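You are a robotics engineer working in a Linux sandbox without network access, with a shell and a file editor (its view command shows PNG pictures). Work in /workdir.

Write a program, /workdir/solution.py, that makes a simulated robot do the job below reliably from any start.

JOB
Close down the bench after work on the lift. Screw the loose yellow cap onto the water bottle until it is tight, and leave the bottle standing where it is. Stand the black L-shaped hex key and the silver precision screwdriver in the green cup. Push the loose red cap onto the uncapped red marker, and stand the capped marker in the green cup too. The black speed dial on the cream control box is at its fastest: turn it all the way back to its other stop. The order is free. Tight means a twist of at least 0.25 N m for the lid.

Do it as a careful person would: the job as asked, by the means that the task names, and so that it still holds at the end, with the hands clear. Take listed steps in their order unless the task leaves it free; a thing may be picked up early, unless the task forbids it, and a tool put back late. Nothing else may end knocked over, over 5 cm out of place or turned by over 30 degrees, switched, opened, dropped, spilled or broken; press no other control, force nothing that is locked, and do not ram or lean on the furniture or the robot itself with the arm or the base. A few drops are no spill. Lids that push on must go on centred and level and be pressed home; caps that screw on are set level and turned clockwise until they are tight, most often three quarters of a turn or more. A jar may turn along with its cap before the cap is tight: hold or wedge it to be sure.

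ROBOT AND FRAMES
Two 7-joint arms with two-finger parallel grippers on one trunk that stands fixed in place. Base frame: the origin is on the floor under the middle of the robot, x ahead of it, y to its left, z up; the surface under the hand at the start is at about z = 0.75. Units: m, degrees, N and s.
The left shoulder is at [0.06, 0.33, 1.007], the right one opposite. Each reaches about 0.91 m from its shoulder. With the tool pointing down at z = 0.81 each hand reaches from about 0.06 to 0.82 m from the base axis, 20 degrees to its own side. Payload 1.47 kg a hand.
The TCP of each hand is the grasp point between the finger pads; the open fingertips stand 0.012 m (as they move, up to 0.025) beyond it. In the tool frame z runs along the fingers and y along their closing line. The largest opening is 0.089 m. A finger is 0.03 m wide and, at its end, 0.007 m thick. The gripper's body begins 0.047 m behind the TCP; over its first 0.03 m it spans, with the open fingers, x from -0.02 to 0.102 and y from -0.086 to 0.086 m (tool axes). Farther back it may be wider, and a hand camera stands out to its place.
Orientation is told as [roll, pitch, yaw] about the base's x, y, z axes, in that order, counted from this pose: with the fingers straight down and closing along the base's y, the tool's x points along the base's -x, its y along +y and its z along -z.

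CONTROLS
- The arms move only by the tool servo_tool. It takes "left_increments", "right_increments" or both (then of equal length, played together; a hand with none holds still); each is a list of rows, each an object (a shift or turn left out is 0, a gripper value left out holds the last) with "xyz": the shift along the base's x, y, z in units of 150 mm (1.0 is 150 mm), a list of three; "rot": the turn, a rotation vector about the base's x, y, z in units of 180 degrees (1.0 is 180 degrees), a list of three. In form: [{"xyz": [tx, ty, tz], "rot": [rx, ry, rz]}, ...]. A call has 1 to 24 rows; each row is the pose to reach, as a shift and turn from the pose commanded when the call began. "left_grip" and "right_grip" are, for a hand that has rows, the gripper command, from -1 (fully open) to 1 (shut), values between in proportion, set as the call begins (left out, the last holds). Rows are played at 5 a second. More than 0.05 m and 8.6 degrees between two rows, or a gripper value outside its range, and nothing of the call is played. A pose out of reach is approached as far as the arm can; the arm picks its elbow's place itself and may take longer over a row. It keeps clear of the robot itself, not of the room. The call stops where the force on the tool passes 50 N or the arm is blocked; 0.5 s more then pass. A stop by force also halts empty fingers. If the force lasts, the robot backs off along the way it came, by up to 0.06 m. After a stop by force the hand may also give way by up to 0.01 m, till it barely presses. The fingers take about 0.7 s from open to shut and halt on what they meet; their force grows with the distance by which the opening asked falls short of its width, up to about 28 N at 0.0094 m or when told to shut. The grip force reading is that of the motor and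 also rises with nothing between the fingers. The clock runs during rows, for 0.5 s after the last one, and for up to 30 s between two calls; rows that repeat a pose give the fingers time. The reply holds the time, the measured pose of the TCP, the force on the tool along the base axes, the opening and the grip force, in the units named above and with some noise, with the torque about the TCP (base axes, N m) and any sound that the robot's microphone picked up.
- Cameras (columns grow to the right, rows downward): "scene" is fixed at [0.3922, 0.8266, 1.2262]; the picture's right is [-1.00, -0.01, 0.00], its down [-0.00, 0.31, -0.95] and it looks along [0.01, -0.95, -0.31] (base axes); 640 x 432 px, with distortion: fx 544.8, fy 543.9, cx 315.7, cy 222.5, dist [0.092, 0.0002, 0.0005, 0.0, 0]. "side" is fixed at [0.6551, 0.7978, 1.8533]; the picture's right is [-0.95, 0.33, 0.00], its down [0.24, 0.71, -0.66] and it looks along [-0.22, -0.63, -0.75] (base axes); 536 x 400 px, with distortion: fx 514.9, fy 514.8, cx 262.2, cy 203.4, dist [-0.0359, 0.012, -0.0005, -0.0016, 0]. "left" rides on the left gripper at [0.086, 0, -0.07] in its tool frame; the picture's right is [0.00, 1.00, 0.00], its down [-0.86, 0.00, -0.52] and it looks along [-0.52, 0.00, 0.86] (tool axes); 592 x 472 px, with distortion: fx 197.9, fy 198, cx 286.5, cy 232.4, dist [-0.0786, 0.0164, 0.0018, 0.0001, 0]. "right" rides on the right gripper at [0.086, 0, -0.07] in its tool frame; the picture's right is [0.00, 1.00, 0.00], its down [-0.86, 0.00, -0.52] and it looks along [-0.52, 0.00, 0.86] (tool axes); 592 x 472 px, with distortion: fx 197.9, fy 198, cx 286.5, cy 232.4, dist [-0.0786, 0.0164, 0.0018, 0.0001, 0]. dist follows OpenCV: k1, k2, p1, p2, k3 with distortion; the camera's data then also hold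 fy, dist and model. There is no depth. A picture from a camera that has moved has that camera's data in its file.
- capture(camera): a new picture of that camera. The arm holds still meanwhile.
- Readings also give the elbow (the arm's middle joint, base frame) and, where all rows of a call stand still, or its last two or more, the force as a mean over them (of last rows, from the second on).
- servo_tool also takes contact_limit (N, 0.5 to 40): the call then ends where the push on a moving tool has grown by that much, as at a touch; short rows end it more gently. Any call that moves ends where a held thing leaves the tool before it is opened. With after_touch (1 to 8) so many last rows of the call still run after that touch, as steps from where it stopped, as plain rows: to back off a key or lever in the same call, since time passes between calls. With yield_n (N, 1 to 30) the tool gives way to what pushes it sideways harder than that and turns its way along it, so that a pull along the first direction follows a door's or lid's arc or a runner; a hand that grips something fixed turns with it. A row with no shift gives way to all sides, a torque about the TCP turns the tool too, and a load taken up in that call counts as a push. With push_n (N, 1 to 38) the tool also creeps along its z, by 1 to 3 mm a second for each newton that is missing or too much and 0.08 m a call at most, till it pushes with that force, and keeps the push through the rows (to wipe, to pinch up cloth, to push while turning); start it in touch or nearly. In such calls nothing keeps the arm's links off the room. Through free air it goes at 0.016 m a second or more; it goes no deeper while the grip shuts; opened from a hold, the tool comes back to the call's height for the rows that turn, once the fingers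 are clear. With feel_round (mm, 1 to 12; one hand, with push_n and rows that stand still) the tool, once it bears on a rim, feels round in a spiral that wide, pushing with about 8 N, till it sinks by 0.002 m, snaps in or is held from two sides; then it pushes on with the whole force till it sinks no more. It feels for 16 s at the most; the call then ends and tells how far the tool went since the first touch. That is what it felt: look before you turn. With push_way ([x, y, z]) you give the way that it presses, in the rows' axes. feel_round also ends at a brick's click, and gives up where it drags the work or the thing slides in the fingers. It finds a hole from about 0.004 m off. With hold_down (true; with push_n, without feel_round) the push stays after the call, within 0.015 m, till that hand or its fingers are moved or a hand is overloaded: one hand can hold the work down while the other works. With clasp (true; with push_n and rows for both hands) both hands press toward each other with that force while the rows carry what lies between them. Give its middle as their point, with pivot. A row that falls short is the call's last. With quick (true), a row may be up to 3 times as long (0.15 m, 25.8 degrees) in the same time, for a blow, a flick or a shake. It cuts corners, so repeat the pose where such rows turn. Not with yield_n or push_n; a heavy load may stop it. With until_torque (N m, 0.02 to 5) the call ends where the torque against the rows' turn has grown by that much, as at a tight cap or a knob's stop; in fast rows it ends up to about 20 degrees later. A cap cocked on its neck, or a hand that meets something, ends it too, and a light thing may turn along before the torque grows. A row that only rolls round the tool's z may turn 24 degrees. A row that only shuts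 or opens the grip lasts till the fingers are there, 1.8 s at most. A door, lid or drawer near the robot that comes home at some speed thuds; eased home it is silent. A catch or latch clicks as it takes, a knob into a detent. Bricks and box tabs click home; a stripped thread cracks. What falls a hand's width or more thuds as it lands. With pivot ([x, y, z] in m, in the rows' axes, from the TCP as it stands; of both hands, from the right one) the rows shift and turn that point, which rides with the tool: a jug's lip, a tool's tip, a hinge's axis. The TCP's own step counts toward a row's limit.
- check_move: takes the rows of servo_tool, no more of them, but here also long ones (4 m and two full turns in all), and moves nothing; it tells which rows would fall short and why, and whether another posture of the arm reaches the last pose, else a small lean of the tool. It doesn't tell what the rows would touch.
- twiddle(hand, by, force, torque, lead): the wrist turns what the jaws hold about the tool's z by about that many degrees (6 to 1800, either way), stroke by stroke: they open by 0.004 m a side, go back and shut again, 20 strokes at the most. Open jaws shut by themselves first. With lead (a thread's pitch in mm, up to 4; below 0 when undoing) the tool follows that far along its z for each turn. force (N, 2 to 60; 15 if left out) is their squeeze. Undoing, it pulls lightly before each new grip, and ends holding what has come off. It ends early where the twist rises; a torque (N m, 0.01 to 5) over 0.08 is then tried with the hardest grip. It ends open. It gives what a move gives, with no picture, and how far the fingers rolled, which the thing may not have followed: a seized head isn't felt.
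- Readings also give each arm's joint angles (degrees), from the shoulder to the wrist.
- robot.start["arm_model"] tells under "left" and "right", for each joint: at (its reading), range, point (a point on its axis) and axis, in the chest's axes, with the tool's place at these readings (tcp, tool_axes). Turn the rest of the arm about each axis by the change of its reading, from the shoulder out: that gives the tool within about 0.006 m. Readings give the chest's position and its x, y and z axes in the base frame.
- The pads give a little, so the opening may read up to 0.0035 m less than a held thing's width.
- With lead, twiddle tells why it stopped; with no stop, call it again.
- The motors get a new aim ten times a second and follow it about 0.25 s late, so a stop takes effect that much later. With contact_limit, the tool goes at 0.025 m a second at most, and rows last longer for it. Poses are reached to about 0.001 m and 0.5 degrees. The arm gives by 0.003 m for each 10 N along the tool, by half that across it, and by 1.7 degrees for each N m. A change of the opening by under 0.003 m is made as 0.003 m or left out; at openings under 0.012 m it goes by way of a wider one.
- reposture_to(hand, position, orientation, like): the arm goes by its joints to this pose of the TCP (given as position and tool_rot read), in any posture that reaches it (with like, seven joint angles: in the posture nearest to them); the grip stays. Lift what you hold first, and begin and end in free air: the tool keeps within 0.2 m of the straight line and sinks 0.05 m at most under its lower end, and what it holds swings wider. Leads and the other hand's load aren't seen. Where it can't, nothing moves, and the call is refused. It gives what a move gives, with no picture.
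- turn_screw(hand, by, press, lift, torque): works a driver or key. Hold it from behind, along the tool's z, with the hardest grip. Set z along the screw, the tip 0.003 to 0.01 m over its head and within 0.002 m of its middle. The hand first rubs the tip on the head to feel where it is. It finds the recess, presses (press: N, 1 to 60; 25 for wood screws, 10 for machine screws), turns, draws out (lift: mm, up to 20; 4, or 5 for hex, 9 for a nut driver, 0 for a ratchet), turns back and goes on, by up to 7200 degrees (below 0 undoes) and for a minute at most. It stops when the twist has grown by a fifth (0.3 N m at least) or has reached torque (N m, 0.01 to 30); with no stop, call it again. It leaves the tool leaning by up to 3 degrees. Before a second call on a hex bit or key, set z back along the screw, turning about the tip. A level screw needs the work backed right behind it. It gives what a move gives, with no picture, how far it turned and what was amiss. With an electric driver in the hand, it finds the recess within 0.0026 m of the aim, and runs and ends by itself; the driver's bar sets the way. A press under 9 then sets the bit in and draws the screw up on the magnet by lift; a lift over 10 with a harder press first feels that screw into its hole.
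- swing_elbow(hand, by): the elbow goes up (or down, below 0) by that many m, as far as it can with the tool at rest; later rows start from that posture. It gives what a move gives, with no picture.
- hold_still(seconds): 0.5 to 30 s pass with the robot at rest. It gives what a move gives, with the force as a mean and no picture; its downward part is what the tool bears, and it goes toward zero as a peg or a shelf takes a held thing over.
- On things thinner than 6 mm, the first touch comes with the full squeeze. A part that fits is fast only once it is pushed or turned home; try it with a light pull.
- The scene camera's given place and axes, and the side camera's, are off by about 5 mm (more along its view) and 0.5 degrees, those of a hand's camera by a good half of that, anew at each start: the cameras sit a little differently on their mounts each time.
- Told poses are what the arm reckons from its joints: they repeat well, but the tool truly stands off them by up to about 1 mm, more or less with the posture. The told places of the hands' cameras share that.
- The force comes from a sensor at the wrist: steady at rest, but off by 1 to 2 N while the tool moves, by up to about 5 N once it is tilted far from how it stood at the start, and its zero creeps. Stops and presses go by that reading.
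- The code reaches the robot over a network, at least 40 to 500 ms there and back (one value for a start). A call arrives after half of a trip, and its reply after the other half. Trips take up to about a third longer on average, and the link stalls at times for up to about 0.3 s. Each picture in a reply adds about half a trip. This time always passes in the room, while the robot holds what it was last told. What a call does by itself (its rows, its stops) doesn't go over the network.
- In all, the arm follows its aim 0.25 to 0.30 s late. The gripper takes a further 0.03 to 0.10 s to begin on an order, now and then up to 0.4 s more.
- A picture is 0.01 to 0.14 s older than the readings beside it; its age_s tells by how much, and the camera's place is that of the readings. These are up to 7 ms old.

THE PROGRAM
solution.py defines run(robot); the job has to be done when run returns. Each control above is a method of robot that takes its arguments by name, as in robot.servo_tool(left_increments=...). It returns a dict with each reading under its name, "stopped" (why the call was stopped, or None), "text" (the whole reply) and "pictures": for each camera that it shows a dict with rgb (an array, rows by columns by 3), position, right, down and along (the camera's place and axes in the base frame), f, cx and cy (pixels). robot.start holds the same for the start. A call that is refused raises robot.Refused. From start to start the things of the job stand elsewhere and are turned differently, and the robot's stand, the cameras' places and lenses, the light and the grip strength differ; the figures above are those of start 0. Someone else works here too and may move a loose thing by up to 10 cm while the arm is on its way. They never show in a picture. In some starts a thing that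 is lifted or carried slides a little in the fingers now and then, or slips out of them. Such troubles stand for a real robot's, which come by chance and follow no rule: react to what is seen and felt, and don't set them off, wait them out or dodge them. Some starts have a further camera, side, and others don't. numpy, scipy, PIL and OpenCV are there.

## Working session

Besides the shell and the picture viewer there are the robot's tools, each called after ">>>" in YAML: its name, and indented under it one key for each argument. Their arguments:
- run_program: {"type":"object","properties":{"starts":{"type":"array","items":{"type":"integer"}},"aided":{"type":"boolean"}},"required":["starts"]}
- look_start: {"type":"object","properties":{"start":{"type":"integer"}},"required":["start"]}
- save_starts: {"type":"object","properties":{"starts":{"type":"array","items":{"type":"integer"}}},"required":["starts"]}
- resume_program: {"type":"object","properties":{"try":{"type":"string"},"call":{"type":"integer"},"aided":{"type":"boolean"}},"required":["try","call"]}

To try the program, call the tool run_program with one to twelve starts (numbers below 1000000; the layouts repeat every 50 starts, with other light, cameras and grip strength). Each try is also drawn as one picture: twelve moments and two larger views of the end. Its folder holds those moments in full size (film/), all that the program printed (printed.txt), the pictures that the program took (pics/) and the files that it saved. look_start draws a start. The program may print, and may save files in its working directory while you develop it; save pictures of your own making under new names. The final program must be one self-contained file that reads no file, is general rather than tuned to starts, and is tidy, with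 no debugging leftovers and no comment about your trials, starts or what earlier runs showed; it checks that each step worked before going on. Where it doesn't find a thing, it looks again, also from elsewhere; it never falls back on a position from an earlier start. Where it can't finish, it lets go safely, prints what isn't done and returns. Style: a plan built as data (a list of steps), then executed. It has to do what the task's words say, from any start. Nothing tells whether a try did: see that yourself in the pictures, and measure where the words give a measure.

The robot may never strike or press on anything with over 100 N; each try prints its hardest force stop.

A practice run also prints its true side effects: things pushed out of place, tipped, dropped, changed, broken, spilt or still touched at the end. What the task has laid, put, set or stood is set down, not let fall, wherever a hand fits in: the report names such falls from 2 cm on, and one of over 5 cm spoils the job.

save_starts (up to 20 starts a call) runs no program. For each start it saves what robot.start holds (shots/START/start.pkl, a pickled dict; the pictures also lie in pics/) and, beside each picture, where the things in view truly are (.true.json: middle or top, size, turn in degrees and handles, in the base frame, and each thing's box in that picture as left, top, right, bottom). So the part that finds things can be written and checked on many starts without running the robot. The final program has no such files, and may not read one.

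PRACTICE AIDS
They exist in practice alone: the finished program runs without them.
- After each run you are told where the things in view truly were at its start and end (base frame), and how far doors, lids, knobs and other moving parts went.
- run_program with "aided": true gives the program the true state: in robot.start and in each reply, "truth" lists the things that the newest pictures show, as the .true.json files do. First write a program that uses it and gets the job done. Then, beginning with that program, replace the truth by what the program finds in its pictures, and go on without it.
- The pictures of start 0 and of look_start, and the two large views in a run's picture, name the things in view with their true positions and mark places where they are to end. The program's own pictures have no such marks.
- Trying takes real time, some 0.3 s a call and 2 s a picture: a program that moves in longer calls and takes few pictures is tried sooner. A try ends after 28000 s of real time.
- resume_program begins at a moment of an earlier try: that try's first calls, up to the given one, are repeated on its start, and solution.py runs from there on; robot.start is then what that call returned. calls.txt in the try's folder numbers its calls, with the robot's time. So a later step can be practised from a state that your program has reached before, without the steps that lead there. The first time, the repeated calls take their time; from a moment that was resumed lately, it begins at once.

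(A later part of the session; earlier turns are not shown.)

```bash
cd /workdir && cat src/g_job.py
```

```text
# ---------------------------------------------------------------- the job

SNUG, TIGHT, TIGHTEN_TO = 0.2, 0.3, 0.4     # N m on the lid
LEAST_TURN = 100.0                          # a lid that binds within fewer degrees is cocked


def inside_cup(spheres):
    """By how much the spheres, in the cup's frame, keep inside its wall where they are below its rim."""
    height = spheres[..., 2] / CUP_HEIGHT
    room = CUP_FOOT - 0.001 + (CUP_RIM - CUP_FOOT) * height - np.linalg.norm(spheres[..., :2], axis=-1)
    return np.where(height < 1, room - spheres[..., 3], 1.0).min(-1)


def from_cup_wall(spheres):
    height = np.minimum(spheres[..., 2], CUP_HEIGHT)
    beside = CUP_FOOT + (CUP_RIM - CUP_FOOT) * height / CUP_HEIGHT - np.linalg.norm(spheres[..., :2], axis=-1)
    return (np.hypot(beside, spheres[..., 2] - height) - spheres[..., 3]).min(-1)


def standing_in_cup(shape, upward, feet, tops, spins):
    """Poses, in the cup's frame, of a thing that stands on its floor at feet and points to tops at its rim's height."""
    foot = shape.outline[:, 2].max() if upward < 0 else 0.0
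    T = frame(feet, upward * (tops + CUP_HEIGHT * Z - feet), X) @ turn(Z, spins) @ pose(-foot * Z)
    return shifted(T, Z * (CUP_FLOOR - apply(T, shape.outline[::3])[..., 2].min(-1, keepdims=True)))


class Job(Handler):
    """The steps of the job. Each can be begun again after a Trouble."""

    def __init__(self, robot):
        super().__init__(robot)
        self.holder, self.tried_holders, self.lid_turn, self.dial, self.snags = None, [], 0.0, -DIAL_SWING, []

    # ---- the bottle

    def over_neck(self, sides):
        """Upright tool poses with the fingers round the lid as it sits on the bottle."""
        height = LID_LOOSE + 0.0045 + fingertip(WIDTHS["lid"])
        return tool(self.things["bottle"][:3, 3] + height * Z, sides)

    def bottle_holds(self, hand, *leave_out):
        """Tool poses that hold the bottle from various sides with the neck in view, and their merits, best first."""
        sides, lean, height = self.random.uniform((0, 85, 0.118), (10, 91, 0.125), (36 * 12, 3)).T
        sides = sides + np.repeat(np.arange(0.0, 360.0, 10.0), 12)
        poses = tool(self.things["bottle"][:3, 3] + height[:, None] * Z, sides, lean) @ pose(-0.007 * Z)
        space, turner = self.space(hand, leave_out, FULL_OPEN, loaded=False), self.rig.arms[OTHER[hand]]
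        befores = poses @ pose(-0.075 * Z)
        merits = space.merits(poses) + 0.5 * space.merits(befores) + 0.2 * space.merits(shifted(befores, 0.1 * Z))
        best = 12 * np.arange(36) + merits.reshape(36, 12).argmax(1)
        poses, merits = poses[best], merits[best]
        turning = self.over_neck(np.arange(-180.0, 180.0, 30.0))
        postures, comfort = turner.solve(turning)
        turning_arm = np.concatenate([turner.link_spheres(postures)[comfort.argmax()],
                                      moved_spheres(turning, gripper_spheres(0.04)[:7]).reshape(-1, 4)])
        links = space.arm.link_spheres(space.arm.solve(poses)[0])
        room, from_base = least_gap(links, turning_arm), least_gap(links, np.r_[turner.shoulder, 0.0][None])
        merits += 15 * np.minimum(room, 0.1) + 10 * np.minimum(from_base, 0.3) + 3 * min(comfort.max(), 0.35)
        best = best_first(np.where((room > 0.02) & (comfort.max() > 0), merits, -np.inf), 8)
        return poses[best], merits[best]

    def hold_bottle(self, hand):
        for _ in range(4):
            last = self.locate("bottle")
            self.make_way(OTHER[hand], last[:3, 3])
            holds = self.bottle_holds(hand)[0]
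            befores = holds @ pose(-0.075 * Z)
            k = self.go(hand, shifted(befores, 0.1 * Z), FULL_OPEN, lambda k: np.array([befores[k], holds[k]]))
            if k is None:
                break
            for goal in (befores[k], holds[k]):
                views = [self.look(hand)]
                self.notice_changes(views, "bottle")
                T = self.refit_bottle(views)
                if T is None or apart("bottle", last, T) > 0.015:
                    break
                if self.line(hand, shifted(goal, (T - last)[:3, 3]), step=0.005, contact_limit=4.0):
                    self.line(hand, befores[k], step=0.02)
                    break
            else:
                self.holder = hand
                self.fingers(hand, 2 * BOTTLE_RADIUS + 0.006)
                self.fingers(hand, 0.0)
                if abs(self.rig.opening(hand) - 2 * BOTTLE_RADIUS) < 0.008:
                    return
                self.free_bottle()
        raise Trouble("found no way to hold the bottle")

    def refit_bottle(self, views):
        """Finds the bottle by its neck where that is near and plain to see, else, if it stands free, by all of it."""
        neck, cleared = SHAPES["neck"], self.without_others(views, "bottle")
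        T = refine(neck, self.things["bottle"], cleared, (0.003 * X, 0.003 * Y, 0.001 * Z))
        if match_of(neck, T, cleared) > neck.least_match:
            self.things["bottle"] = shifted(T, (TABLE - T[2, 3]) * Z)
        elif not self.holder:
            return self.refit("bottle", views)
        return self.things["bottle"]

    def free_bottle(self):
        if self.holder:
            hand, self.holder = self.holder, None
            self.fingers(hand, FULL_OPEN)
            self.line(hand, self.rig.pose(hand) @ pose(-0.075 * Z), step=0.02)

    def seats(self, grip, rise):
        """Tool poses that have the lid level over the neck, turned every way."""
        return (shifted(self.things["bottle"], (BOTTLE_HEIGHT + rise) * Z) @ turn(Z, np.arange(0.0, 360.0, 5.0))
                @ np.linalg.inv(grip))

    def without_ring(self, views):
        return [view.hiding(alike=pieces_of("neck", self.things["bottle"])[:1]) for view in views]

    def look_at_lid(self, hand, and_neck=False):
        views = [self.look(hand), self.look(self.holder)]
        if and_neck:
            self.refit_bottle(views)
        if patches_of(SHAPES["lid"], self.carried(hand), self.without_others(views[1:], "lid", "bottle"), 0.9):
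            self.refit_load(hand, self.without_ring(views), "bottle")
        return self.carried(hand)

    def sits_well(self, lid):
        offset = lid[:3, 3] - self.things["bottle"][:3, 3]
        return np.linalg.norm(offset[:2]) < 0.006 and offset[2] < LID_LOOSE + 0.0025 and lid[2, 2] > 0.993

    def sink_lid(self, hand, reach):
        """Aims the lid at the neck and lowers it, feeling round so many mm if it stands up; True if it sits well."""
        for looks in range(3):
            lid = self.look_at_lid(hand, and_neck=looks == 0)
            level = frame(self.things["bottle"][:3, 3] + (BOTTLE_HEIGHT + 0.003) * Z, Z, lid[:3, 0])
            self.line(hand, level @ np.linalg.inv(self.held[hand][1]), step=0.004, contact_limit=3.0)
            if apart("lid", lid, level) < 0.002:
                break
        self.shift(hand, -0.014 * Z, step=0.0012, contact_limit=3.0)
        if not self.sits_well(self.carried(hand)):
            self.press(hand, -Z, 8.0, feel_round=reach)
        return self.sits_well(self.look_at_lid(hand))

    def seat_lid(self, hand):
        """Sets the held lid level on the neck, turned so that the holder sees it past the fingers, and lets go."""
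        seats = self.seats(self.held[hand][1], 0.016)
        across = abs(seats[:, :3, 0] @ self.rig.pose(self.holder)[:3, 1])
        best = best_first(self.space(hand).merits(seats) - 4 * abs(across - 0.5), 24)[::3]
        there = self.go(hand, seats[best], onward=lambda k: shifted(seats[best[k]], -0.026 * Z)[None]) is not None
        for reach in (4.0, 5.0, 7.0) if there else ():
            if self.sink_lid(hand, reach):
                self.things["lid"] = self.carried(hand)
                return self.leave_lid(hand)
            self.shift(hand, 0.02 * Z, step=0.004)
        self.free_bottle()
        self.set_down(hand)
        raise Trouble("could not set the lid on the neck")

    def leave_lid(self, hand):
        self.release(hand)
        self.shift(hand, 0.025 * Z)

    def lid_on_neck(self):
        """The lid's pose if the hands see it on the neck, else None."""
        shape, seat = SHAPES["lid"], shifted(self.things["bottle"], LID_LOOSE * Z)
        self.things["lid"] = seat
        views = self.without_ring(self.without_others([self.look(hand) for hand in HANDS], "lid", "bottle"))
        sight = unit(self.rig.pose(self.holder)[:3, 2] * (1, 1, 0))
        self.things["lid"] = refine(shape, seat, views, (0.002 * X, 0.002 * Y, 0.002 * Z), [0.08 * sight])
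        if match_of(shape, self.things["lid"], views) < shape.least_match:
            del self.things["lid"]
            self.fallen.add("lid")
        return self.things.get("lid")

    def grip_lid(self, hand):
        """Shuts the upright fingers on the lid, with the wrist wound back; gives the twist that is read with none."""
        arm, starts = self.rig.arms[hand], self.over_neck(np.arange(-180.0, 180.0, 5.0))
        postures, comfort = arm.solve(starts)
        best = best_first(np.where(comfort > 0.1, -arm.roll * postures[:, 6], -np.inf), 30)[::3]
        k = self.go(hand, shifted(starts[best], 0.025 * Z), WIDTHS["lid"] + 0.012,
                    lambda k: starts[best[k]] @ turn(Z, np.arange(0.0, 130.0, 15.0)))
        if k is None or self.line(hand, starts[best[k]], step=0.005, contact_limit=4.0):
            raise Trouble("found no way to grip the lid on the bottle")
        at_rest = self.rig.moment(hand)[2]
        self.fingers(hand, 0.0)
        if abs(self.rig.opening(hand) - WIDTHS["lid"]) > 0.003:
            raise Trouble("the fingers missed the lid on the bottle")
        return at_rest

    def twist_lid(self, hand, angles, **options):
        T = self.rig.pose(hand)
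        stopped = self.play(hand, turned(T, T[:3, 3], Z, -np.asarray(angles)), **options)
        self.lid_turn -= np.degrees(difference(T, self.rig.pose(hand))[1][2])
        return stopped

    def turn_lid(self, hand, at_rest):
        """Turns the gripped lid clockwise as far as the wrist goes; True if it took the torque before that.

        A stop by torque lets the hand spring back, so the last degrees go in steps, each with the twist read.
        """
        def room():
            return 168 - self.rig.arms[hand].roll * np.degrees(self.rig.joints(hand)[6])

        for _ in range(3):
            if room() < 24:
                return False
            if self.twist_lid(hand, np.arange(8.0, min(161.0, room() - 4), 8.0), push_n=6.0, until_torque=SNUG):
                break
        twists = [0.0]
        while twists[-1] < TIGHTEN_TO and len(twists) < 20 and room() > 0:
            self.twist_lid(hand, [2.0] * 3)
            twists.append(self.rig.moment(hand)[2] - at_rest)
        return twists[-1] >= TIGHT

    def lift_lid(self, hand):
        """Turns a gripped lid that does not sit well back, and takes it off unless its thread holds it."""
        if 0 < self.lid_turn < LEAST_TURN:
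            self.twist_lid(hand, -np.arange(8.0, self.lid_turn + 16, 8.0))
        T = self.rig.pose(hand)
        if self.shift(hand, 0.012 * Z, step=0.001, contact_limit=3.0):
            self.line(hand, T, step=0.002)
            return self.leave_lid(hand)
        self.held[hand], self.lid_turn = ("lid", centred(np.linalg.inv(T) @ self.things.pop("lid"))), 0.0
        self.shift(hand, 0.015 * Z)

    def screw_lid(self, hand):
        """Seats the lid if need be and turns it, stroke by stroke, until it is tight."""
        for _ in range(6):
            if self.carrier("lid"):
                self.seat_lid(hand)
            if self.lid_on_neck() is None:
                raise Trouble("the lid is not on the neck")
            well = self.lid_turn > LEAST_TURN or self.sits_well(self.things["lid"])
            at_rest = self.grip_lid(hand)
            tight = well and self.turn_lid(hand, at_rest)
            if not well or (tight and self.lid_turn < LEAST_TURN) or (not tight and self.lid_turn > 800):
                self.lift_lid(hand)
                continue
            self.leave_lid(hand)
            if tight:
                return
        raise Trouble("the lid does not get tight")

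    def close_bottle(self):
        self.locate("bottle")
        merits = {hand: self.bottle_holds(hand, "lid", OTHER[hand])[1].max(initial=-np.inf) + 0.7 * SIDE[hand]
                  - 2.0 * (hand in self.held) - 1.5 * self.tried_holders.count(hand) for hand in HANDS}
        holder = max(HANDS, key=merits.get)
        hand = OTHER[holder]
        self.tried_holders.append(holder)
        if holder in self.held:
            self.set_down(holder)
        if "lid" in self.missing():
            self.survey()
        if "lid" in self.things and self.things["lid"][2, 3] < TABLE + 0.1:
            space = self.space(hand, ["lid", holder], WIDTHS["lid"])
            self.take("lid", [hand], lambda _, grip: 0.3 * space.merits(self.seats(grip, 0.0)).max())
        self.hold_bottle(holder)
        self.screw_lid(hand)
        self.join("bottle", "lid", "closed bottle")
        self.free_bottle()

    # ---- the dial

    def dial_strokes(self, hand, count=500):
        """Paths along which the fingers, astride the dial's bar, turn it past its slow stop; the best first."""
        box, random = self.things["box"], self.random
        lean, back = random.uniform(-15, 52, count), random.choice((0.0, 180.0), count, p=(0.8, 0.2))
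        first, last = random.uniform(-22, 22, (2, count)) * random.choice((0.0, 0.5, 1.0), count)
        part, rolls = np.linspace(0, 1, 22)[:, None], np.maximum(abs(first), abs(last))
        sides = bearing(box[:3, 0]) + self.dial + part * (DIAL_SWING + 13 - self.dial) + back
        paths = np.swapaxes(straddle(at(box, (0, 0, DIAL_TOP - 0.005)), sides, lean, first + part * (last - first),
                                     0.018, TABLE + DIAL_TOP - 0.0125), 0, 1)
        space = self.space(hand, [OTHER[hand]], 0.02)
        merits = -0.08 * rolls - 0.01 * abs(lean - 15) - back / 180
        for k, rise in ((0, 0.0), (7, 0.0), (14, 0.0), (-1, 0.0), (0, 0.04), (-1, 0.04)):
            usable = np.isfinite(merits)
            merits[usable] += space.merits(shifted(paths[usable, k], rise * Z), 0.003) / 6
        best = best_first(merits, 6)
        return paths[best], merits[best], rolls[best]

    def read_dial(self, hand):
        """Looks at the box from where the hand is; False if it is not where it was or the dial can't be read."""
        last, view = self.things["box"], self.look(hand)
        box = self.refit("box", [view])
        angle = None if box is None else dial_angle(box, view)
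        self.dial = self.dial if angle is None else angle
        return angle is not None and np.linalg.norm((box - last)[:3, 3]) < 0.012

    def turn_dial(self):
        for _ in range(4):
            last = self.locate("box")
            hand, (paths, _, rolls) = max(((hand, self.dial_strokes(hand)) for hand in HANDS),
                                          key=lambda choice: max(choice[1][1], default=-np.inf))
< truncated lines 290-350 >
...ide),
                    seen_aside(view, marker, (0.096, 0.106), NECK_RADIUS, aside)) for view, aside in zip(views, asides)]
        offsets = [0.0 if None in pair else pair[0] - pair[1] for pair in offsets]
        return marker, shifted(cap, np.linalg.pinv(asides, 0.2) @ offsets)

    def aim_cap(self, marker_hand, cap_hand):
        """Holds the cap in line with the marker, its mouth a little before the tip."""
        for looks in range(6):
            marker, cap = self.look_at_cap(marker_hand, cap_hand, afresh=looks == 0)
            aimed = frame(at(marker, (0, 0, MARKER_LENGTH + 0.007)), marker[:3, 2], cap[:3, 0])
            self.line(cap_hand, aimed @ np.linalg.inv(cap) @ self.rig.pose(cap_hand), step=0.01)
            if looks and np.linalg.norm(np.cross((aimed - cap)[:3, 3], marker[:3, 2])) < 0.0007:
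                break

    def cap_gap(self, marker_hand, cap_hand):
        """How far the cap has yet to go."""
        return (np.linalg.inv(self.carried(marker_hand)) @ self.carried(cap_hand))[2, 3] - BARREL_END

    def push_cap(self, marker_hand, cap_hand, feel):
        """Slides the cap over the neck, feeling for it if so told, and presses it; True if it has gone home."""
        way = -self.carried(marker_hand)[:3, 2]
        self.rig.heard = ""
        self.shift(cap_hand, (self.cap_gap(marker_hand, cap_hand) + 0.003) * way, step=0.002, contact_limit=4.0)
        if feel and self.cap_gap(marker_hand, cap_hand) > 0.013:
            self.press(cap_hand, way, 8.0, feel_round=3.0)
        if self.cap_gap(marker_hand, cap_hand) > 0.013:
            return False
        for force in (22.0, 32.0):
            if "snap" not in self.rig.heard:
                self.press(cap_hand, way, force, rows=10)
        self.look_at_cap(marker_hand, cap_hand, afresh=True)
        return self.cap_gap(marker_hand, cap_hand) < (0.007 if "snap" in self.rig.heard else 0.0)

    def cap_marker(self):
        places = {name: self.poses()[name] if self.carrier(name) else self.locate(name) for name in ("marker", "cap")}
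        cap_hand = self.carrier("cap") or OTHER.get(self.carrier("marker")) or (
            "left" if places["cap"][1, 3] > places["marker"][1, 3] else "right")
        marker_hand = OTHER[cap_hand]
        for name, hand in (("marker", marker_hand), ("cap", cap_hand)):
            if not self.carrier(name):
                self.take(name, [hand])
        markers, caps, axes = self.meetings(marker_hand, cap_hand)
        if len(markers):
            self.make_way(cap_hand, markers[0, :3, 3])
        k = self.go(marker_hand, markers)
        if k is None or self.go(cap_hand, shifted(caps[[k]], 0.06 * axes[k]), onward=lambda _: caps[[k]]) is None:
            raise Trouble("found no way to bring cap and marker together")
        for tries in range(4):
            self.aim_cap(marker_hand, cap_hand)
            if self.push_cap(marker_hand, cap_hand, feel=tries > 0):
                return self.keep_capped_marker(marker_hand, cap_hand)
            back = 0.042 - self.cap_gap(marker_hand, cap_hand)
            self.shift(cap_hand, back * self.carried(marker_hand)[:3, 2], step=0.01)
        raise Trouble("the cap does not go home")

    def keep_capped_marker(self, marker_hand, cap_hand):
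        """Lets go with the hand that has the worse way to the cup."""
        grips = {marker_hand: self.held[marker_hand][1], cap_hand: self.held[cap_hand][1] @ pose(-BARREL_END * Z)}
        merits = {hand: self.cup_merit("capped marker", hand, grips[hand]) for hand in HANDS if "cup" in self.things}
        keeper = max(HANDS, key=lambda hand: max(merits.get(hand, 0.0), -10.0) + (hand == cap_hand))
        self.join("marker", "cap", "capped marker")
        self.held = {keeper: ("capped marker", grips[keeper])}
        self.release(OTHER[keeper], 0.02)
        self.line(OTHER[keeper], self.rig.pose(OTHER[keeper]) @ pose(-0.06 * Z), step=0.02)

    # ---- the cup

    def cup_spots(self, name, grip, short):
        """Poses, in the cup's frame, in which the thing leans toward the wall and the hand keeps clear of it."""
        shape, hand, count = SHAPES[name], gripper_spheres(WIDTHS[name] + 0.01), 4000
        upward = 1.0 if np.linalg.inv(grip)[2, 3] > shape.middle[2] else -1.0
        fall, foot, spin, *sides = self.random.uniform((0.004, 0, 0, 0, 0), (0.025, 1, 360, 360, 360), (count, 5)).T
        feet = heading(sides[0]) * 0.02 * np.sqrt(foot)[:, None]
        tops = heading(sides[1]) * (CUP_RIM - WIDTHS[name] / 2 - fall)[:, None]
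        spots = shifted(standing_in_cup(shape, upward, feet, tops, spin), short * Z)
        tilt = np.degrees(np.arccos(abs(spots[:, 2, 2])))
        room = inside_cup(moved_spheres(spots, shape.spheres[::2]))
        fits = np.flatnonzero((tilt > 4) & (tilt < 22) & (room > 0.003))
        tools = spots[fits] @ np.linalg.inv(grip)
        gaps, liking = from_cup_wall(moved_spheres(tools, hand)), -0.03 * tilt[fits] - 50 * fall[fits]
        merits = liking + 150 * np.minimum(gaps, 0.012) + 60 * np.minimum(room[fits], 0.007) - tools[:, 2, 2]
        best = best_first(np.where(gaps > 0.004, merits + self.random.random(len(gaps)), -np.inf), 40)
        spots = turn(Z, self.random.uniform(0, 15, (len(best), 1)) + np.arange(0, 360, 15)) @ spots[fits[best], None]
        spots, merits = spots.reshape(-1, 4, 4), np.repeat(liking[best], 24) - 150 * short
        spheres = moved_spheres(spots, shape.spheres[::2])
        for inside in self.snags + [moved_spheres(T, SHAPES[other].spheres[::2]) for other, T in self.in_cup.items()]:
            inside = inside[inside[:, 2] > 0.012]
            gaps = np.min([least_gap(spheres + (0, 0, rise, 0), inside) for rise in np.arange(0, 0.16, 0.02)], 0)
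            merits += 150 * np.minimum(gaps, 0.008) - 2 * (gaps < 0.001)
        return spots, merits

    def cup_goals(self, name, hand, grip):
        """Tool poses that stand the thing in the cup, or as nearly as the hand fits in, and the merit of each."""
        cup, space = self.locate("cup"), self.space(hand, [name, "marker", "cap", OTHER[hand]], WIDTHS[name] + 0.01, False)
        for short in (0.0, 0.01, 0.035)[:2 + any(WIDTHS[other] > WIDTHS[name] for other in self.in_cup)]:
            spots, merits = self.cup_spots(name, grip, short)
            goals = cup @ spots @ np.linalg.inv(grip)
            merits += space.merits(goals)
            usable = np.isfinite(merits)
            merits[usable] += 0.3 * space.merits(shifted(goals[usable], self.cup_lift() * Z))
            if np.isfinite(merits).any():
                break
        return goals, merits

    def cup_merit(self, name, hand, grip):
        return self.cup_goals(name, hand, grip)[1].max(initial=-np.inf)

    def cup_lift(self):
        """From how far above its place a thing is lowered."""
        tops = [apply(T, SHAPES[name].outline)[:, 2].max() for name, T in self.in_cup.items()]
        return 0.018 + max([CUP_HEIGHT] + tops)

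    def aim_over_cup(self, hand, second_look):
        """Brings the load over the cup and looks at both; gives the tool pose that stands it, or None."""
        name, lift = self.held[hand][0], self.cup_lift() * Z
        for _ in range(4):
            goals, merits = self.cup_goals(name, hand, self.held[hand][1])
            goals = goals[best_first(merits, 18)[::3]]
            hovers = shifted(goals, lift)
            self.make_way(OTHER[hand], self.things["cup"][:3, 3])
            k = self.go(hand, hovers, onward=lambda k: between(hovers[k], goals[k]))
            if k is None:
                return None
            spot = np.linalg.inv(self.things["cup"]) @ goals[k] @ self.held[hand][1]
            views = [self.look(hand)]
            self.notice_changes(views, "cup")
            if (second_look or self.refit_load(hand, views, "cup") < 0.5) and OTHER[hand] not in self.held:
                view = self.watch(OTHER[hand], at(self.carried(hand), SHAPES[name].middle), (25, 60), (0.14, 0.28),
                                  lambda sights: 2.5 * abs(sights @ goals[k, :3, 1]))
                views += [view] if view else []
                self.refit_load(hand, views, "cup")
            if self.refit("cup", views) is not None:
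                goal = self.things["cup"] @ spot @ np.linalg.inv(self.held[hand][1])
                room = self.space(hand, opening=WIDTHS[name] + 0.01, loaded=False).hand_gaps(goal)
                if room > 0.002 and np.linalg.norm((goal - goals[k])[:3, 3]) < 0.02:
                    self.line(hand, shifted(goal, lift), step=0.02)
                    return goal
        raise Trouble("could not take aim at the cup")

    def stand_in_cup(self, name):
        if name in self.missing():
            self.survey()
            if name in self.missing() and name in self.look_into_cup("left", name):
                return
        for tries in range(4):
            hand = self.carrier(name) or self.take(name, HANDS, lambda hand, grip: self.cup_merit(name, hand, grip))
            goal = self.aim_over_cup(hand, second_look=tries > 0)
            if goal is None:
                self.set_down(hand)
                continue
            hover, cup = self.rig.pose(hand), self.things["cup"]
            if not self.line(hand, shifted(goal, 0.015 * Z), step=0.005, contact_limit=3.0):
                self.line(hand, shifted(goal, -0.004 * Z), step=0.0015, contact_limit=2.0)
            spot = np.linalg.inv(cup) @ self.carried(hand)
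            foot = min(moved_spheres(spot, SHAPES[name].spheres), key=lambda sphere: sphere[2])
            arrived = foot[2] - foot[3] < CUP_FLOOR + 0.016 or self.rig.pose(hand)[2, 3] < goal[2, 3] + 0.002
            if arrived and match_of(SHAPES["cup"], cup, self.without_others([self.look(hand)], "cup")) > 0.4:
                self.in_cup[name], self.snags = spot, []
                self.release(hand, 0.01)
                self.line(hand, hover, step=0.02)
                return self.check_in_cup(name, hand)
            self.snags += [] if arrived else [foot[None]]
            self.line(hand, hover, step=0.02)
        raise Trouble(f"the {name} does not go down into the cup")

    def find_in_cup(self, name, view, evidence, upward):
        """The standing pose, in the cup's frame, that explains the most of the evidence, and how surely."""
        shape, cup = SHAPES[name], self.things["cup"]
        limits = np.array([CUP_FOOT, CUP_FOOT, CUP_RIM, CUP_RIM, 180.0])
        tried = self.random.uniform(-limits, limits, (20000, 5))
        for spread in (0.2, 0.12, 0.07, 0.04, 0.02):
            feet, tops = (np.pad(tried[:, k:k + 2], ((0, 0), (0, 1))) for k in (0, 2))
            poses = standing_in_cup(shape, upward, feet, tops, tried[:, 4])
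            room = inside_cup(moved_spheres(poses, shape.spheres[::2]))
            stable = (abs(poses[:, 2, 2]) < 0.99) | (name == "capped marker")
            fits = np.flatnonzero(stable & (room > -0.003))[:3000]
            gains, sizes = explained(shape, cup @ poses[fits], view, evidence)
            best = np.argsort(-gains)[:12]
            kept = tried[fits[best]]
            tried = np.concatenate([kept, self.random.normal(np.repeat(kept, 40, 0), spread * limits)])
        return gains[best[0]] / (sizes[best[0]] + 100), poses[fits[best[0]]]

    def look_into_cup(self, hand, *sought):
        """Finds how the things in the cup stand now, the thick ones first; gives the names of those that it sees."""
        mouth = at(self.locate("cup"), (0, 0, CUP_HEIGHT))
        self.make_way(OTHER[hand], mouth)
        view = self.watch(hand, mouth, (10, 35), (0.09, 0.16), lambda sights: -12 * sights[:, 2]) or self.look(hand)
        names, seen = sorted({*self.in_cup, *sought}, key=WIDTHS.get, reverse=True), []
        if self.refit("cup", [view]) is None:
            return seen
        evidence = cup_evidence(self.without_others([view], "cup", *names)[0], self.things["cup"])
        for name in names:
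            upwards = [np.sign(self.in_cup[name][2, 2])] if name in self.in_cup else [1.0, -1.0]
            sureness, T = max((self.find_in_cup(name, view, evidence, upward) for upward in upwards),
                              key=lambda fit: fit[0])
            if sureness > 0.4:
                self.in_cup[name] = T
                seen.append(name)
                evidence *= 1 - cv2.dilate(view.cover(pieces_of(name, self.things["cup"] @ T)), np.ones((7, 7)))
        return seen

    def check_in_cup(self, name, hand):
        """Makes sure of a thing that was let go in the cup: it is seen in there, or else nowhere round the cup."""
        if name not in self.look_into_cup(hand):
            spot = self.in_cup.pop(name)
            self.survey()
            if name in self.things or "cup" not in self.things:
                raise Trouble(f"the {name} is not in the cup")
            self.in_cup[name] = spot

    # ---- between the steps

    def recover(self):
        """Opens the fingers that carry nothing and lets go of the bottle."""
        for hand in HANDS:
            if hand not in self.held and hand != self.holder and self.rig.opening(hand) < 0.04:
                self.release(hand)
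        if self.holder and not self.carrier("lid"):
            self.lid_on_neck()
        self.free_bottle()

    def let_go(self):
        for hand in list(self.held):
            self.set_down(hand)

    def withdraw(self):
        for hand in HANDS:
            self.park(hand)


@dataclass
class Step:
    title: str
    action: str
    arguments: tuple = ()
    after: str = ""


PLAN = [
    Step("screw the lid onto the bottle", "close_bottle"),
    Step("turn the speed dial to slow", "turn_dial"),
    Step("stand the hex key in the cup", "stand_in_cup", ("key",)),
    Step("stand the screwdriver in the cup", "stand_in_cup", ("screwdriver",)),
    Step("push the cap onto the marker", "cap_marker"),
    Step("stand the marker in the cup", "stand_in_cup", ("capped marker",), after="push the cap onto the marker"),
]


def attempt(title, action, *arguments):
    try:
        action(*arguments)
        return True
    except Trouble as trouble:
        print(f"{title}: {trouble}")
    except (ArithmeticError, LookupError, TypeError, ValueError, cv2.error) as error:
        print(f"{title}: could not be worked out ({error!r})")
    return False


def run(robot):
    job, done = Job(robot), set()
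    attempt("look over the bench", job.survey)
    for step in PLAN * 2:
        if step.title in done or (step.after and step.after not in done):
            continue
        for _ in range(4):
            if attempt(step.title, getattr(job, step.action), *step.arguments):
                done.add(step.title)
                break
            attempt("get free", job.recover)
        else:
            attempt("let go", job.let_go)
    attempt("withdraw", job.withdraw)
    for step in PLAN:
        print(("done: " if step.title in done else "NOT done: ") + step.title)
```

```bash
cd /workdir && cat src/d_motion.py
```

```text
# ---------------------------------------------------------------- the robot's controls

def rows_of(shifts, spins):
    return [{"xyz": (shift / 0.15).tolist(), "rot": (spin / np.pi).tolist()} for shift, spin in zip(shifts, spins)]


class Rig:
    """The robot's controls and readings, in terms of poses."""

    def __init__(self, robot):
        self.robot, self.state, self.heard = robot, dict(robot.start), ""
        self.arms = {hand: Arm(robot.start, hand) for hand in HANDS}

    def call(self, name, **arguments):
        try:
            reply = getattr(self.robot, name)(**arguments)
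        except self.robot.Refused as refusal:
            raise Trouble(f"{name} was refused: {refusal}") from None
        self.state.update(reply)
        self.heard += str(reply.get("heard", ""))
        return reply

    def pose(self, hand):
        return reading_to_pose(self.state[hand + "_position"], self.state[hand + "_tool_rot"])

    def joints(self, hand):
        return np.radians(self.state[hand + "_joint angles"])

    def opening(self, hand):
        return self.state[hand + "_opening"]

    def force(self, hand):
        return np.array(self.state[hand + "_ft_force"])

    def moment(self, hand):
        return np.array(self.state[hand + "_moment"])

    def picture(self, hand):
        return self.call("capture", camera=hand)["pictures"][hand]

    def play(self, hand, path, opening=None, **options):
        """Plays the poses as rows, and tells why if it was stopped on the way."""
        if opening is not None:
            options[hand + "_grip"] = float(np.clip(1 - 2 * opening / FULL_OPEN, -1, 1))
        base = self.pose(hand)
        for first in range(0, len(path), 24):
            poses = path[first:first + 24]
            options[hand + "_increments"] = rows_of(*difference(base, poses))
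            stopped = self.call("servo_tool", **options)["stopped"]
            if stopped:
                return stopped
            base = poses[-1]
        return ""

    def gets_through(self, hand, path):
        """Whether the robot itself finds that the arm can follow the path."""
        shifts, spins = difference(self.pose(hand), path)
        for k in range(1, len(path)):
            spins[k] += 2 * np.pi * unit(spins[k]) * np.round((spins[k - 1] - spins[k]) @ unit(spins[k]) / (2 * np.pi))
        picks = np.linspace(len(path) - 1, 0, min(len(path), 24)).astype(int)[::-1]
        reply = self.call("check_move", **{hand + "_increments": rows_of(shifts[picks], spins[picks])})
        return hand + " hand would fall short" not in reply

    def reposture(self, hand, T, posture):
        """Swings the arm into the posture; False if the robot finds no way there."""
        position, orientation = pose_to_reading(T)
        try:
            return not self.call("reposture_to", hand=hand, position=position, orientation=orientation,
                                 like=np.degrees(posture).tolist())["stopped"]
        except Trouble:
            return False

    def spheres(self, hand):
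        """Spheres that fill the arm and its hand."""
        return np.concatenate([moved_spheres(self.pose(hand), gripper_spheres(self.opening(hand))),
                               self.arms[hand].link_spheres(self.joints(hand)[None])[0]])


# ---------------------------------------------------------------- keeping clear

ALOFT = 1.15            # from this height of the TCP on, an arm may swing freely over all that is on the bench


def skin(spheres, count=120):
    """Points all over the spheres; one without a radius is a point."""
    height = np.linspace(-1, 1, count)[:, None]
    ball = heading(137.508 * np.arange(count)) * np.sqrt(1 - height ** 2) + height * Z
    thick = spheres[spheres[:, 3] > 0]
    skins = thick[:, None, :3] + thick[:, None, 3:] * ball
    return np.concatenate([spheres[spheres[:, 3] == 0, :3], skins.reshape(-1, 3)])


def least_gap(first, second):
    """The least gap between two sets of spheres, for each pair of stacked sets."""
    distance = np.linalg.norm(first[..., :, None, :3] - second[..., None, :, :3], axis=-1)
    return (distance - first[..., :, None, 3] - second[..., None, :, 3]).min((-1, -2))


class Space:
    """What one arm has to keep clear of, with its fingers at some opening and maybe a load between them."""

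    def __init__(self, arm, obstacles, opening, load=None):
        self.arm, self.tree = arm, cKDTree(obstacles, balanced_tree=False)
        self.hand = gripper_spheres(opening)
        self.body = self.hand[self.hand[:, 3] > 0.01]
        self.all = self.hand if load is None else np.concatenate([self.hand, load])

    def gaps(self, spheres):
        distance = self.tree.query(spheres[..., :3], distance_upper_bound=0.12)[0]
        return np.minimum(distance - spheres[..., 3], 0.04).min(-1)

    def hand_gaps(self, poses):
        """The gap round the hand and its load; fingers and load may reach down to the bench."""
        body = moved_spheres(poses, self.body)
        over_bench = body[..., 2] - body[..., 3] - TABLE
        from_base = np.linalg.norm(body[..., :2] - self.arm.shoulder[:2], axis=-1) - body[..., 3] - 0.09
        return np.minimum(self.gaps(moved_spheres(poses, self.all)), np.minimum(over_bench, from_base).min(-1))

    def link_gaps(self, postures):
        links = self.arm.link_spheres(postures)
        return np.minimum(self.gaps(links), (links[..., 2] - links[..., 3]).min(-1) - TABLE)

    def lowest(self, poses):
        spheres = moved_spheres(poses, self.all)
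        return (spheres[..., 2] - spheres[..., 3]).min(-1)

    def merits(self, poses, need=0.004):
        """How roomy and comfortable each pose is for the arm; minus infinity where it can't be used."""
        merits, gaps = np.full(len(poses), -np.inf), self.hand_gaps(poses)
        free = np.flatnonzero(gaps > need)
        if len(free):
            postures, comfort = self.arm.solve(poses[free])
            usable = (comfort > 0) & (self.link_gaps(postures) > 0.015)
            merits[free[usable]] = (120 * np.minimum(gaps[free], 0.014) + 3 * np.minimum(comfort, 0.35))[usable]
        return merits

    def is_free(self, path, need):
        fine = [between(A, B, 0.012, 4.0) for A, B in zip(path, path[1:])]
        return self.hand_gaps(np.concatenate([path, *fine])).min() >= need

    def passage(self, posture, *paths):
        """The arm's postures along the paths, or None if it would not get through or its links would touch."""
        postures = self.arm.follow(posture, np.concatenate(paths))
        need = min(0.01, self.link_gaps(posture[None])[0] - 0.003)
        return postures if postures is not None and self.link_gaps(postures).min() > need else None

    def joint_path(self, start, end):
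        """Rows that take the arm evenly by its joints from one posture to another."""
        poses = self.arm.forward(np.linspace(start, end, 300))[0]
        shift, spin = difference(poses[:-1], poses[1:])
        length = np.cumsum(np.maximum(np.linalg.norm(shift, axis=1) / 0.04, np.linalg.norm(spin, axis=1) / 0.125))
        marks = np.linspace(0, length[-1], 2 + int(length[-1]))[1:]
        return poses[1 + np.minimum(np.searchsorted(length, marks), len(length) - 1)]

    def route(self, start, posture, goal, onward, most_drift):
        """Rows up, across and down to the goal, from where the arm can go onward; None if there are none.

        The servo lets the elbow drift round on the way; it may end that far (radians) from its top.
        """
        def raised(T, level, pull):
            rise = max(0.0, level - self.lowest(T))
            return shifted(T, rise * Z + min(pull, rise) * unit((self.arm.shoulder - T[:3, 3]) * (1, 1, 0)))

        ends = self.hand_gaps(np.array([start, goal]))
        needs, floor = np.minimum(ends - 0.002, 0.004), min(self.lowest(start), self.lowest(goal)) - 0.01
        across = 0.02 if len(self.all) == len(self.hand) else 0.03
        for level, pull in [(0.0, 0.0), *itertools.product((0.82, 0.9, 1.0, 1.06, 1.14), (0.0, 0.1))]:
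            up, over = raised(start, level, pull), raised(goal, level, pull)
            rise, fall = between(start, up), between(over, goal)
            if not (self.is_free(np.array([start, up]), needs[0]) and self.is_free(np.array([over, goal]), needs[1])):
                continue
            risen, (wanted, comfort) = self.arm.follow(posture, rise), self.arm.solve(over[None])
            if risen is None or comfort[0] < -0.1:
                continue
            short = np.linalg.norm(difference(up, over)[0]) < 0.04
            need = min(across, self.hand_gaps(np.array([up, over])).min() - 0.002) if short else across
            for middle in (between(up, over), self.joint_path(risen[-1], wanted[0])):
                if self.lowest(middle).min() < floor or not self.is_free(np.array([up, *middle]), max(need, 0.002)):
                    continue
                path = np.array([*rise, up, *middle, over, *fall, goal])
                postures = self.passage(posture, path, onward)
                arrived = None if postures is None else postures[len(path) - 1]
                if arrived is not None and self.arm.comfort(arrived) > -0.03 and abs(arrived[2]) < most_drift:
                    return path
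        return None

    def way_aloft(self, T, posture):
        """Rows from T to where the arm may swing freely, and its posture there; None if there are none."""
        need, inward = min(self.hand_gaps(T) - 0.002, 0.004), (self.arm.shoulder - T[:3, 3]) * (1, 1, 0)
        height = ALOFT + max(0.0, np.linalg.norm(self.all[len(self.hand):, :3], axis=1).max(initial=0.0) - 0.11)
        upright = Rotation.align_vectors([-Z], [T[:3, 2]])[0].as_rotvec()
        for first, pull, part in itertools.product((0.08, 0.2, 0.02), (0.0, 0.5, 1.0), (0.0, 0.5, 1.0)):
            low = shifted(T, first * Z)
            place = low[:3, 3] + pull * (inward - 0.4 * unit(inward)) + max(0.0, height - low[2, 3]) * Z
            high = pose(place, Rotation.from_rotvec(part * upright).as_matrix() @ T[:3, :3])
            path = np.array([T, *between(T, low), *between(low, high)])
            if self.is_free(path, need) and self.is_free(between(low, high)[-2:], 0.035):
                postures = self.passage(posture, path)
                if postures is not None:
                    return path, postures[-1]
        return None

    def detour(self, start, posture, goal, onward):
        """Rows aloft, a posture to swing into there, and rows from it down to the goal; None if there are none."""
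        wanted, comfort = self.arm.solve(goal[None])
        if comfort[0] > -0.03 and self.passage(wanted[0], goal[None], onward) is not None:
            down = self.way_aloft(goal, wanted[0])
            up = down and self.way_aloft(start, posture)
            if up:
                return up[0], down[1], down[0][::-1]
        return None


def best_first(merits, count):
    order = np.argsort(-merits)[:count]
    return order[np.isfinite(merits[order])]


def straddle(point, camera_side, lean, roll, opening, gap):
    """Tool poses with the fingers astride a level bar through the point, their lowest corner at the height gap.

    The bar runs toward camera_side; the fingers lean along it and roll round it.
    """
    camera_side, lean, roll = np.broadcast_arrays(camera_side, lean, roll)
    upright = turn(Z, camera_side) @ turn(X, roll)
    T = upright @ tool((0, 0, 0), 0.0, lean)
    anchor = np.stack([-0.015 * np.clip(lean / 15, -1, 1), 0 * lean, 0 * lean + fingertip(opening)], -1)
    T = shifted(T, point - (T[..., :3, :3] @ anchor[..., None])[..., 0])
    lowest = apply(T, finger_corners(opening))[..., 2].min(-1)
    return shifted(T, upright[..., :3, 2] * ((gap - lowest) / upright[..., 2, 2])[..., None])
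```

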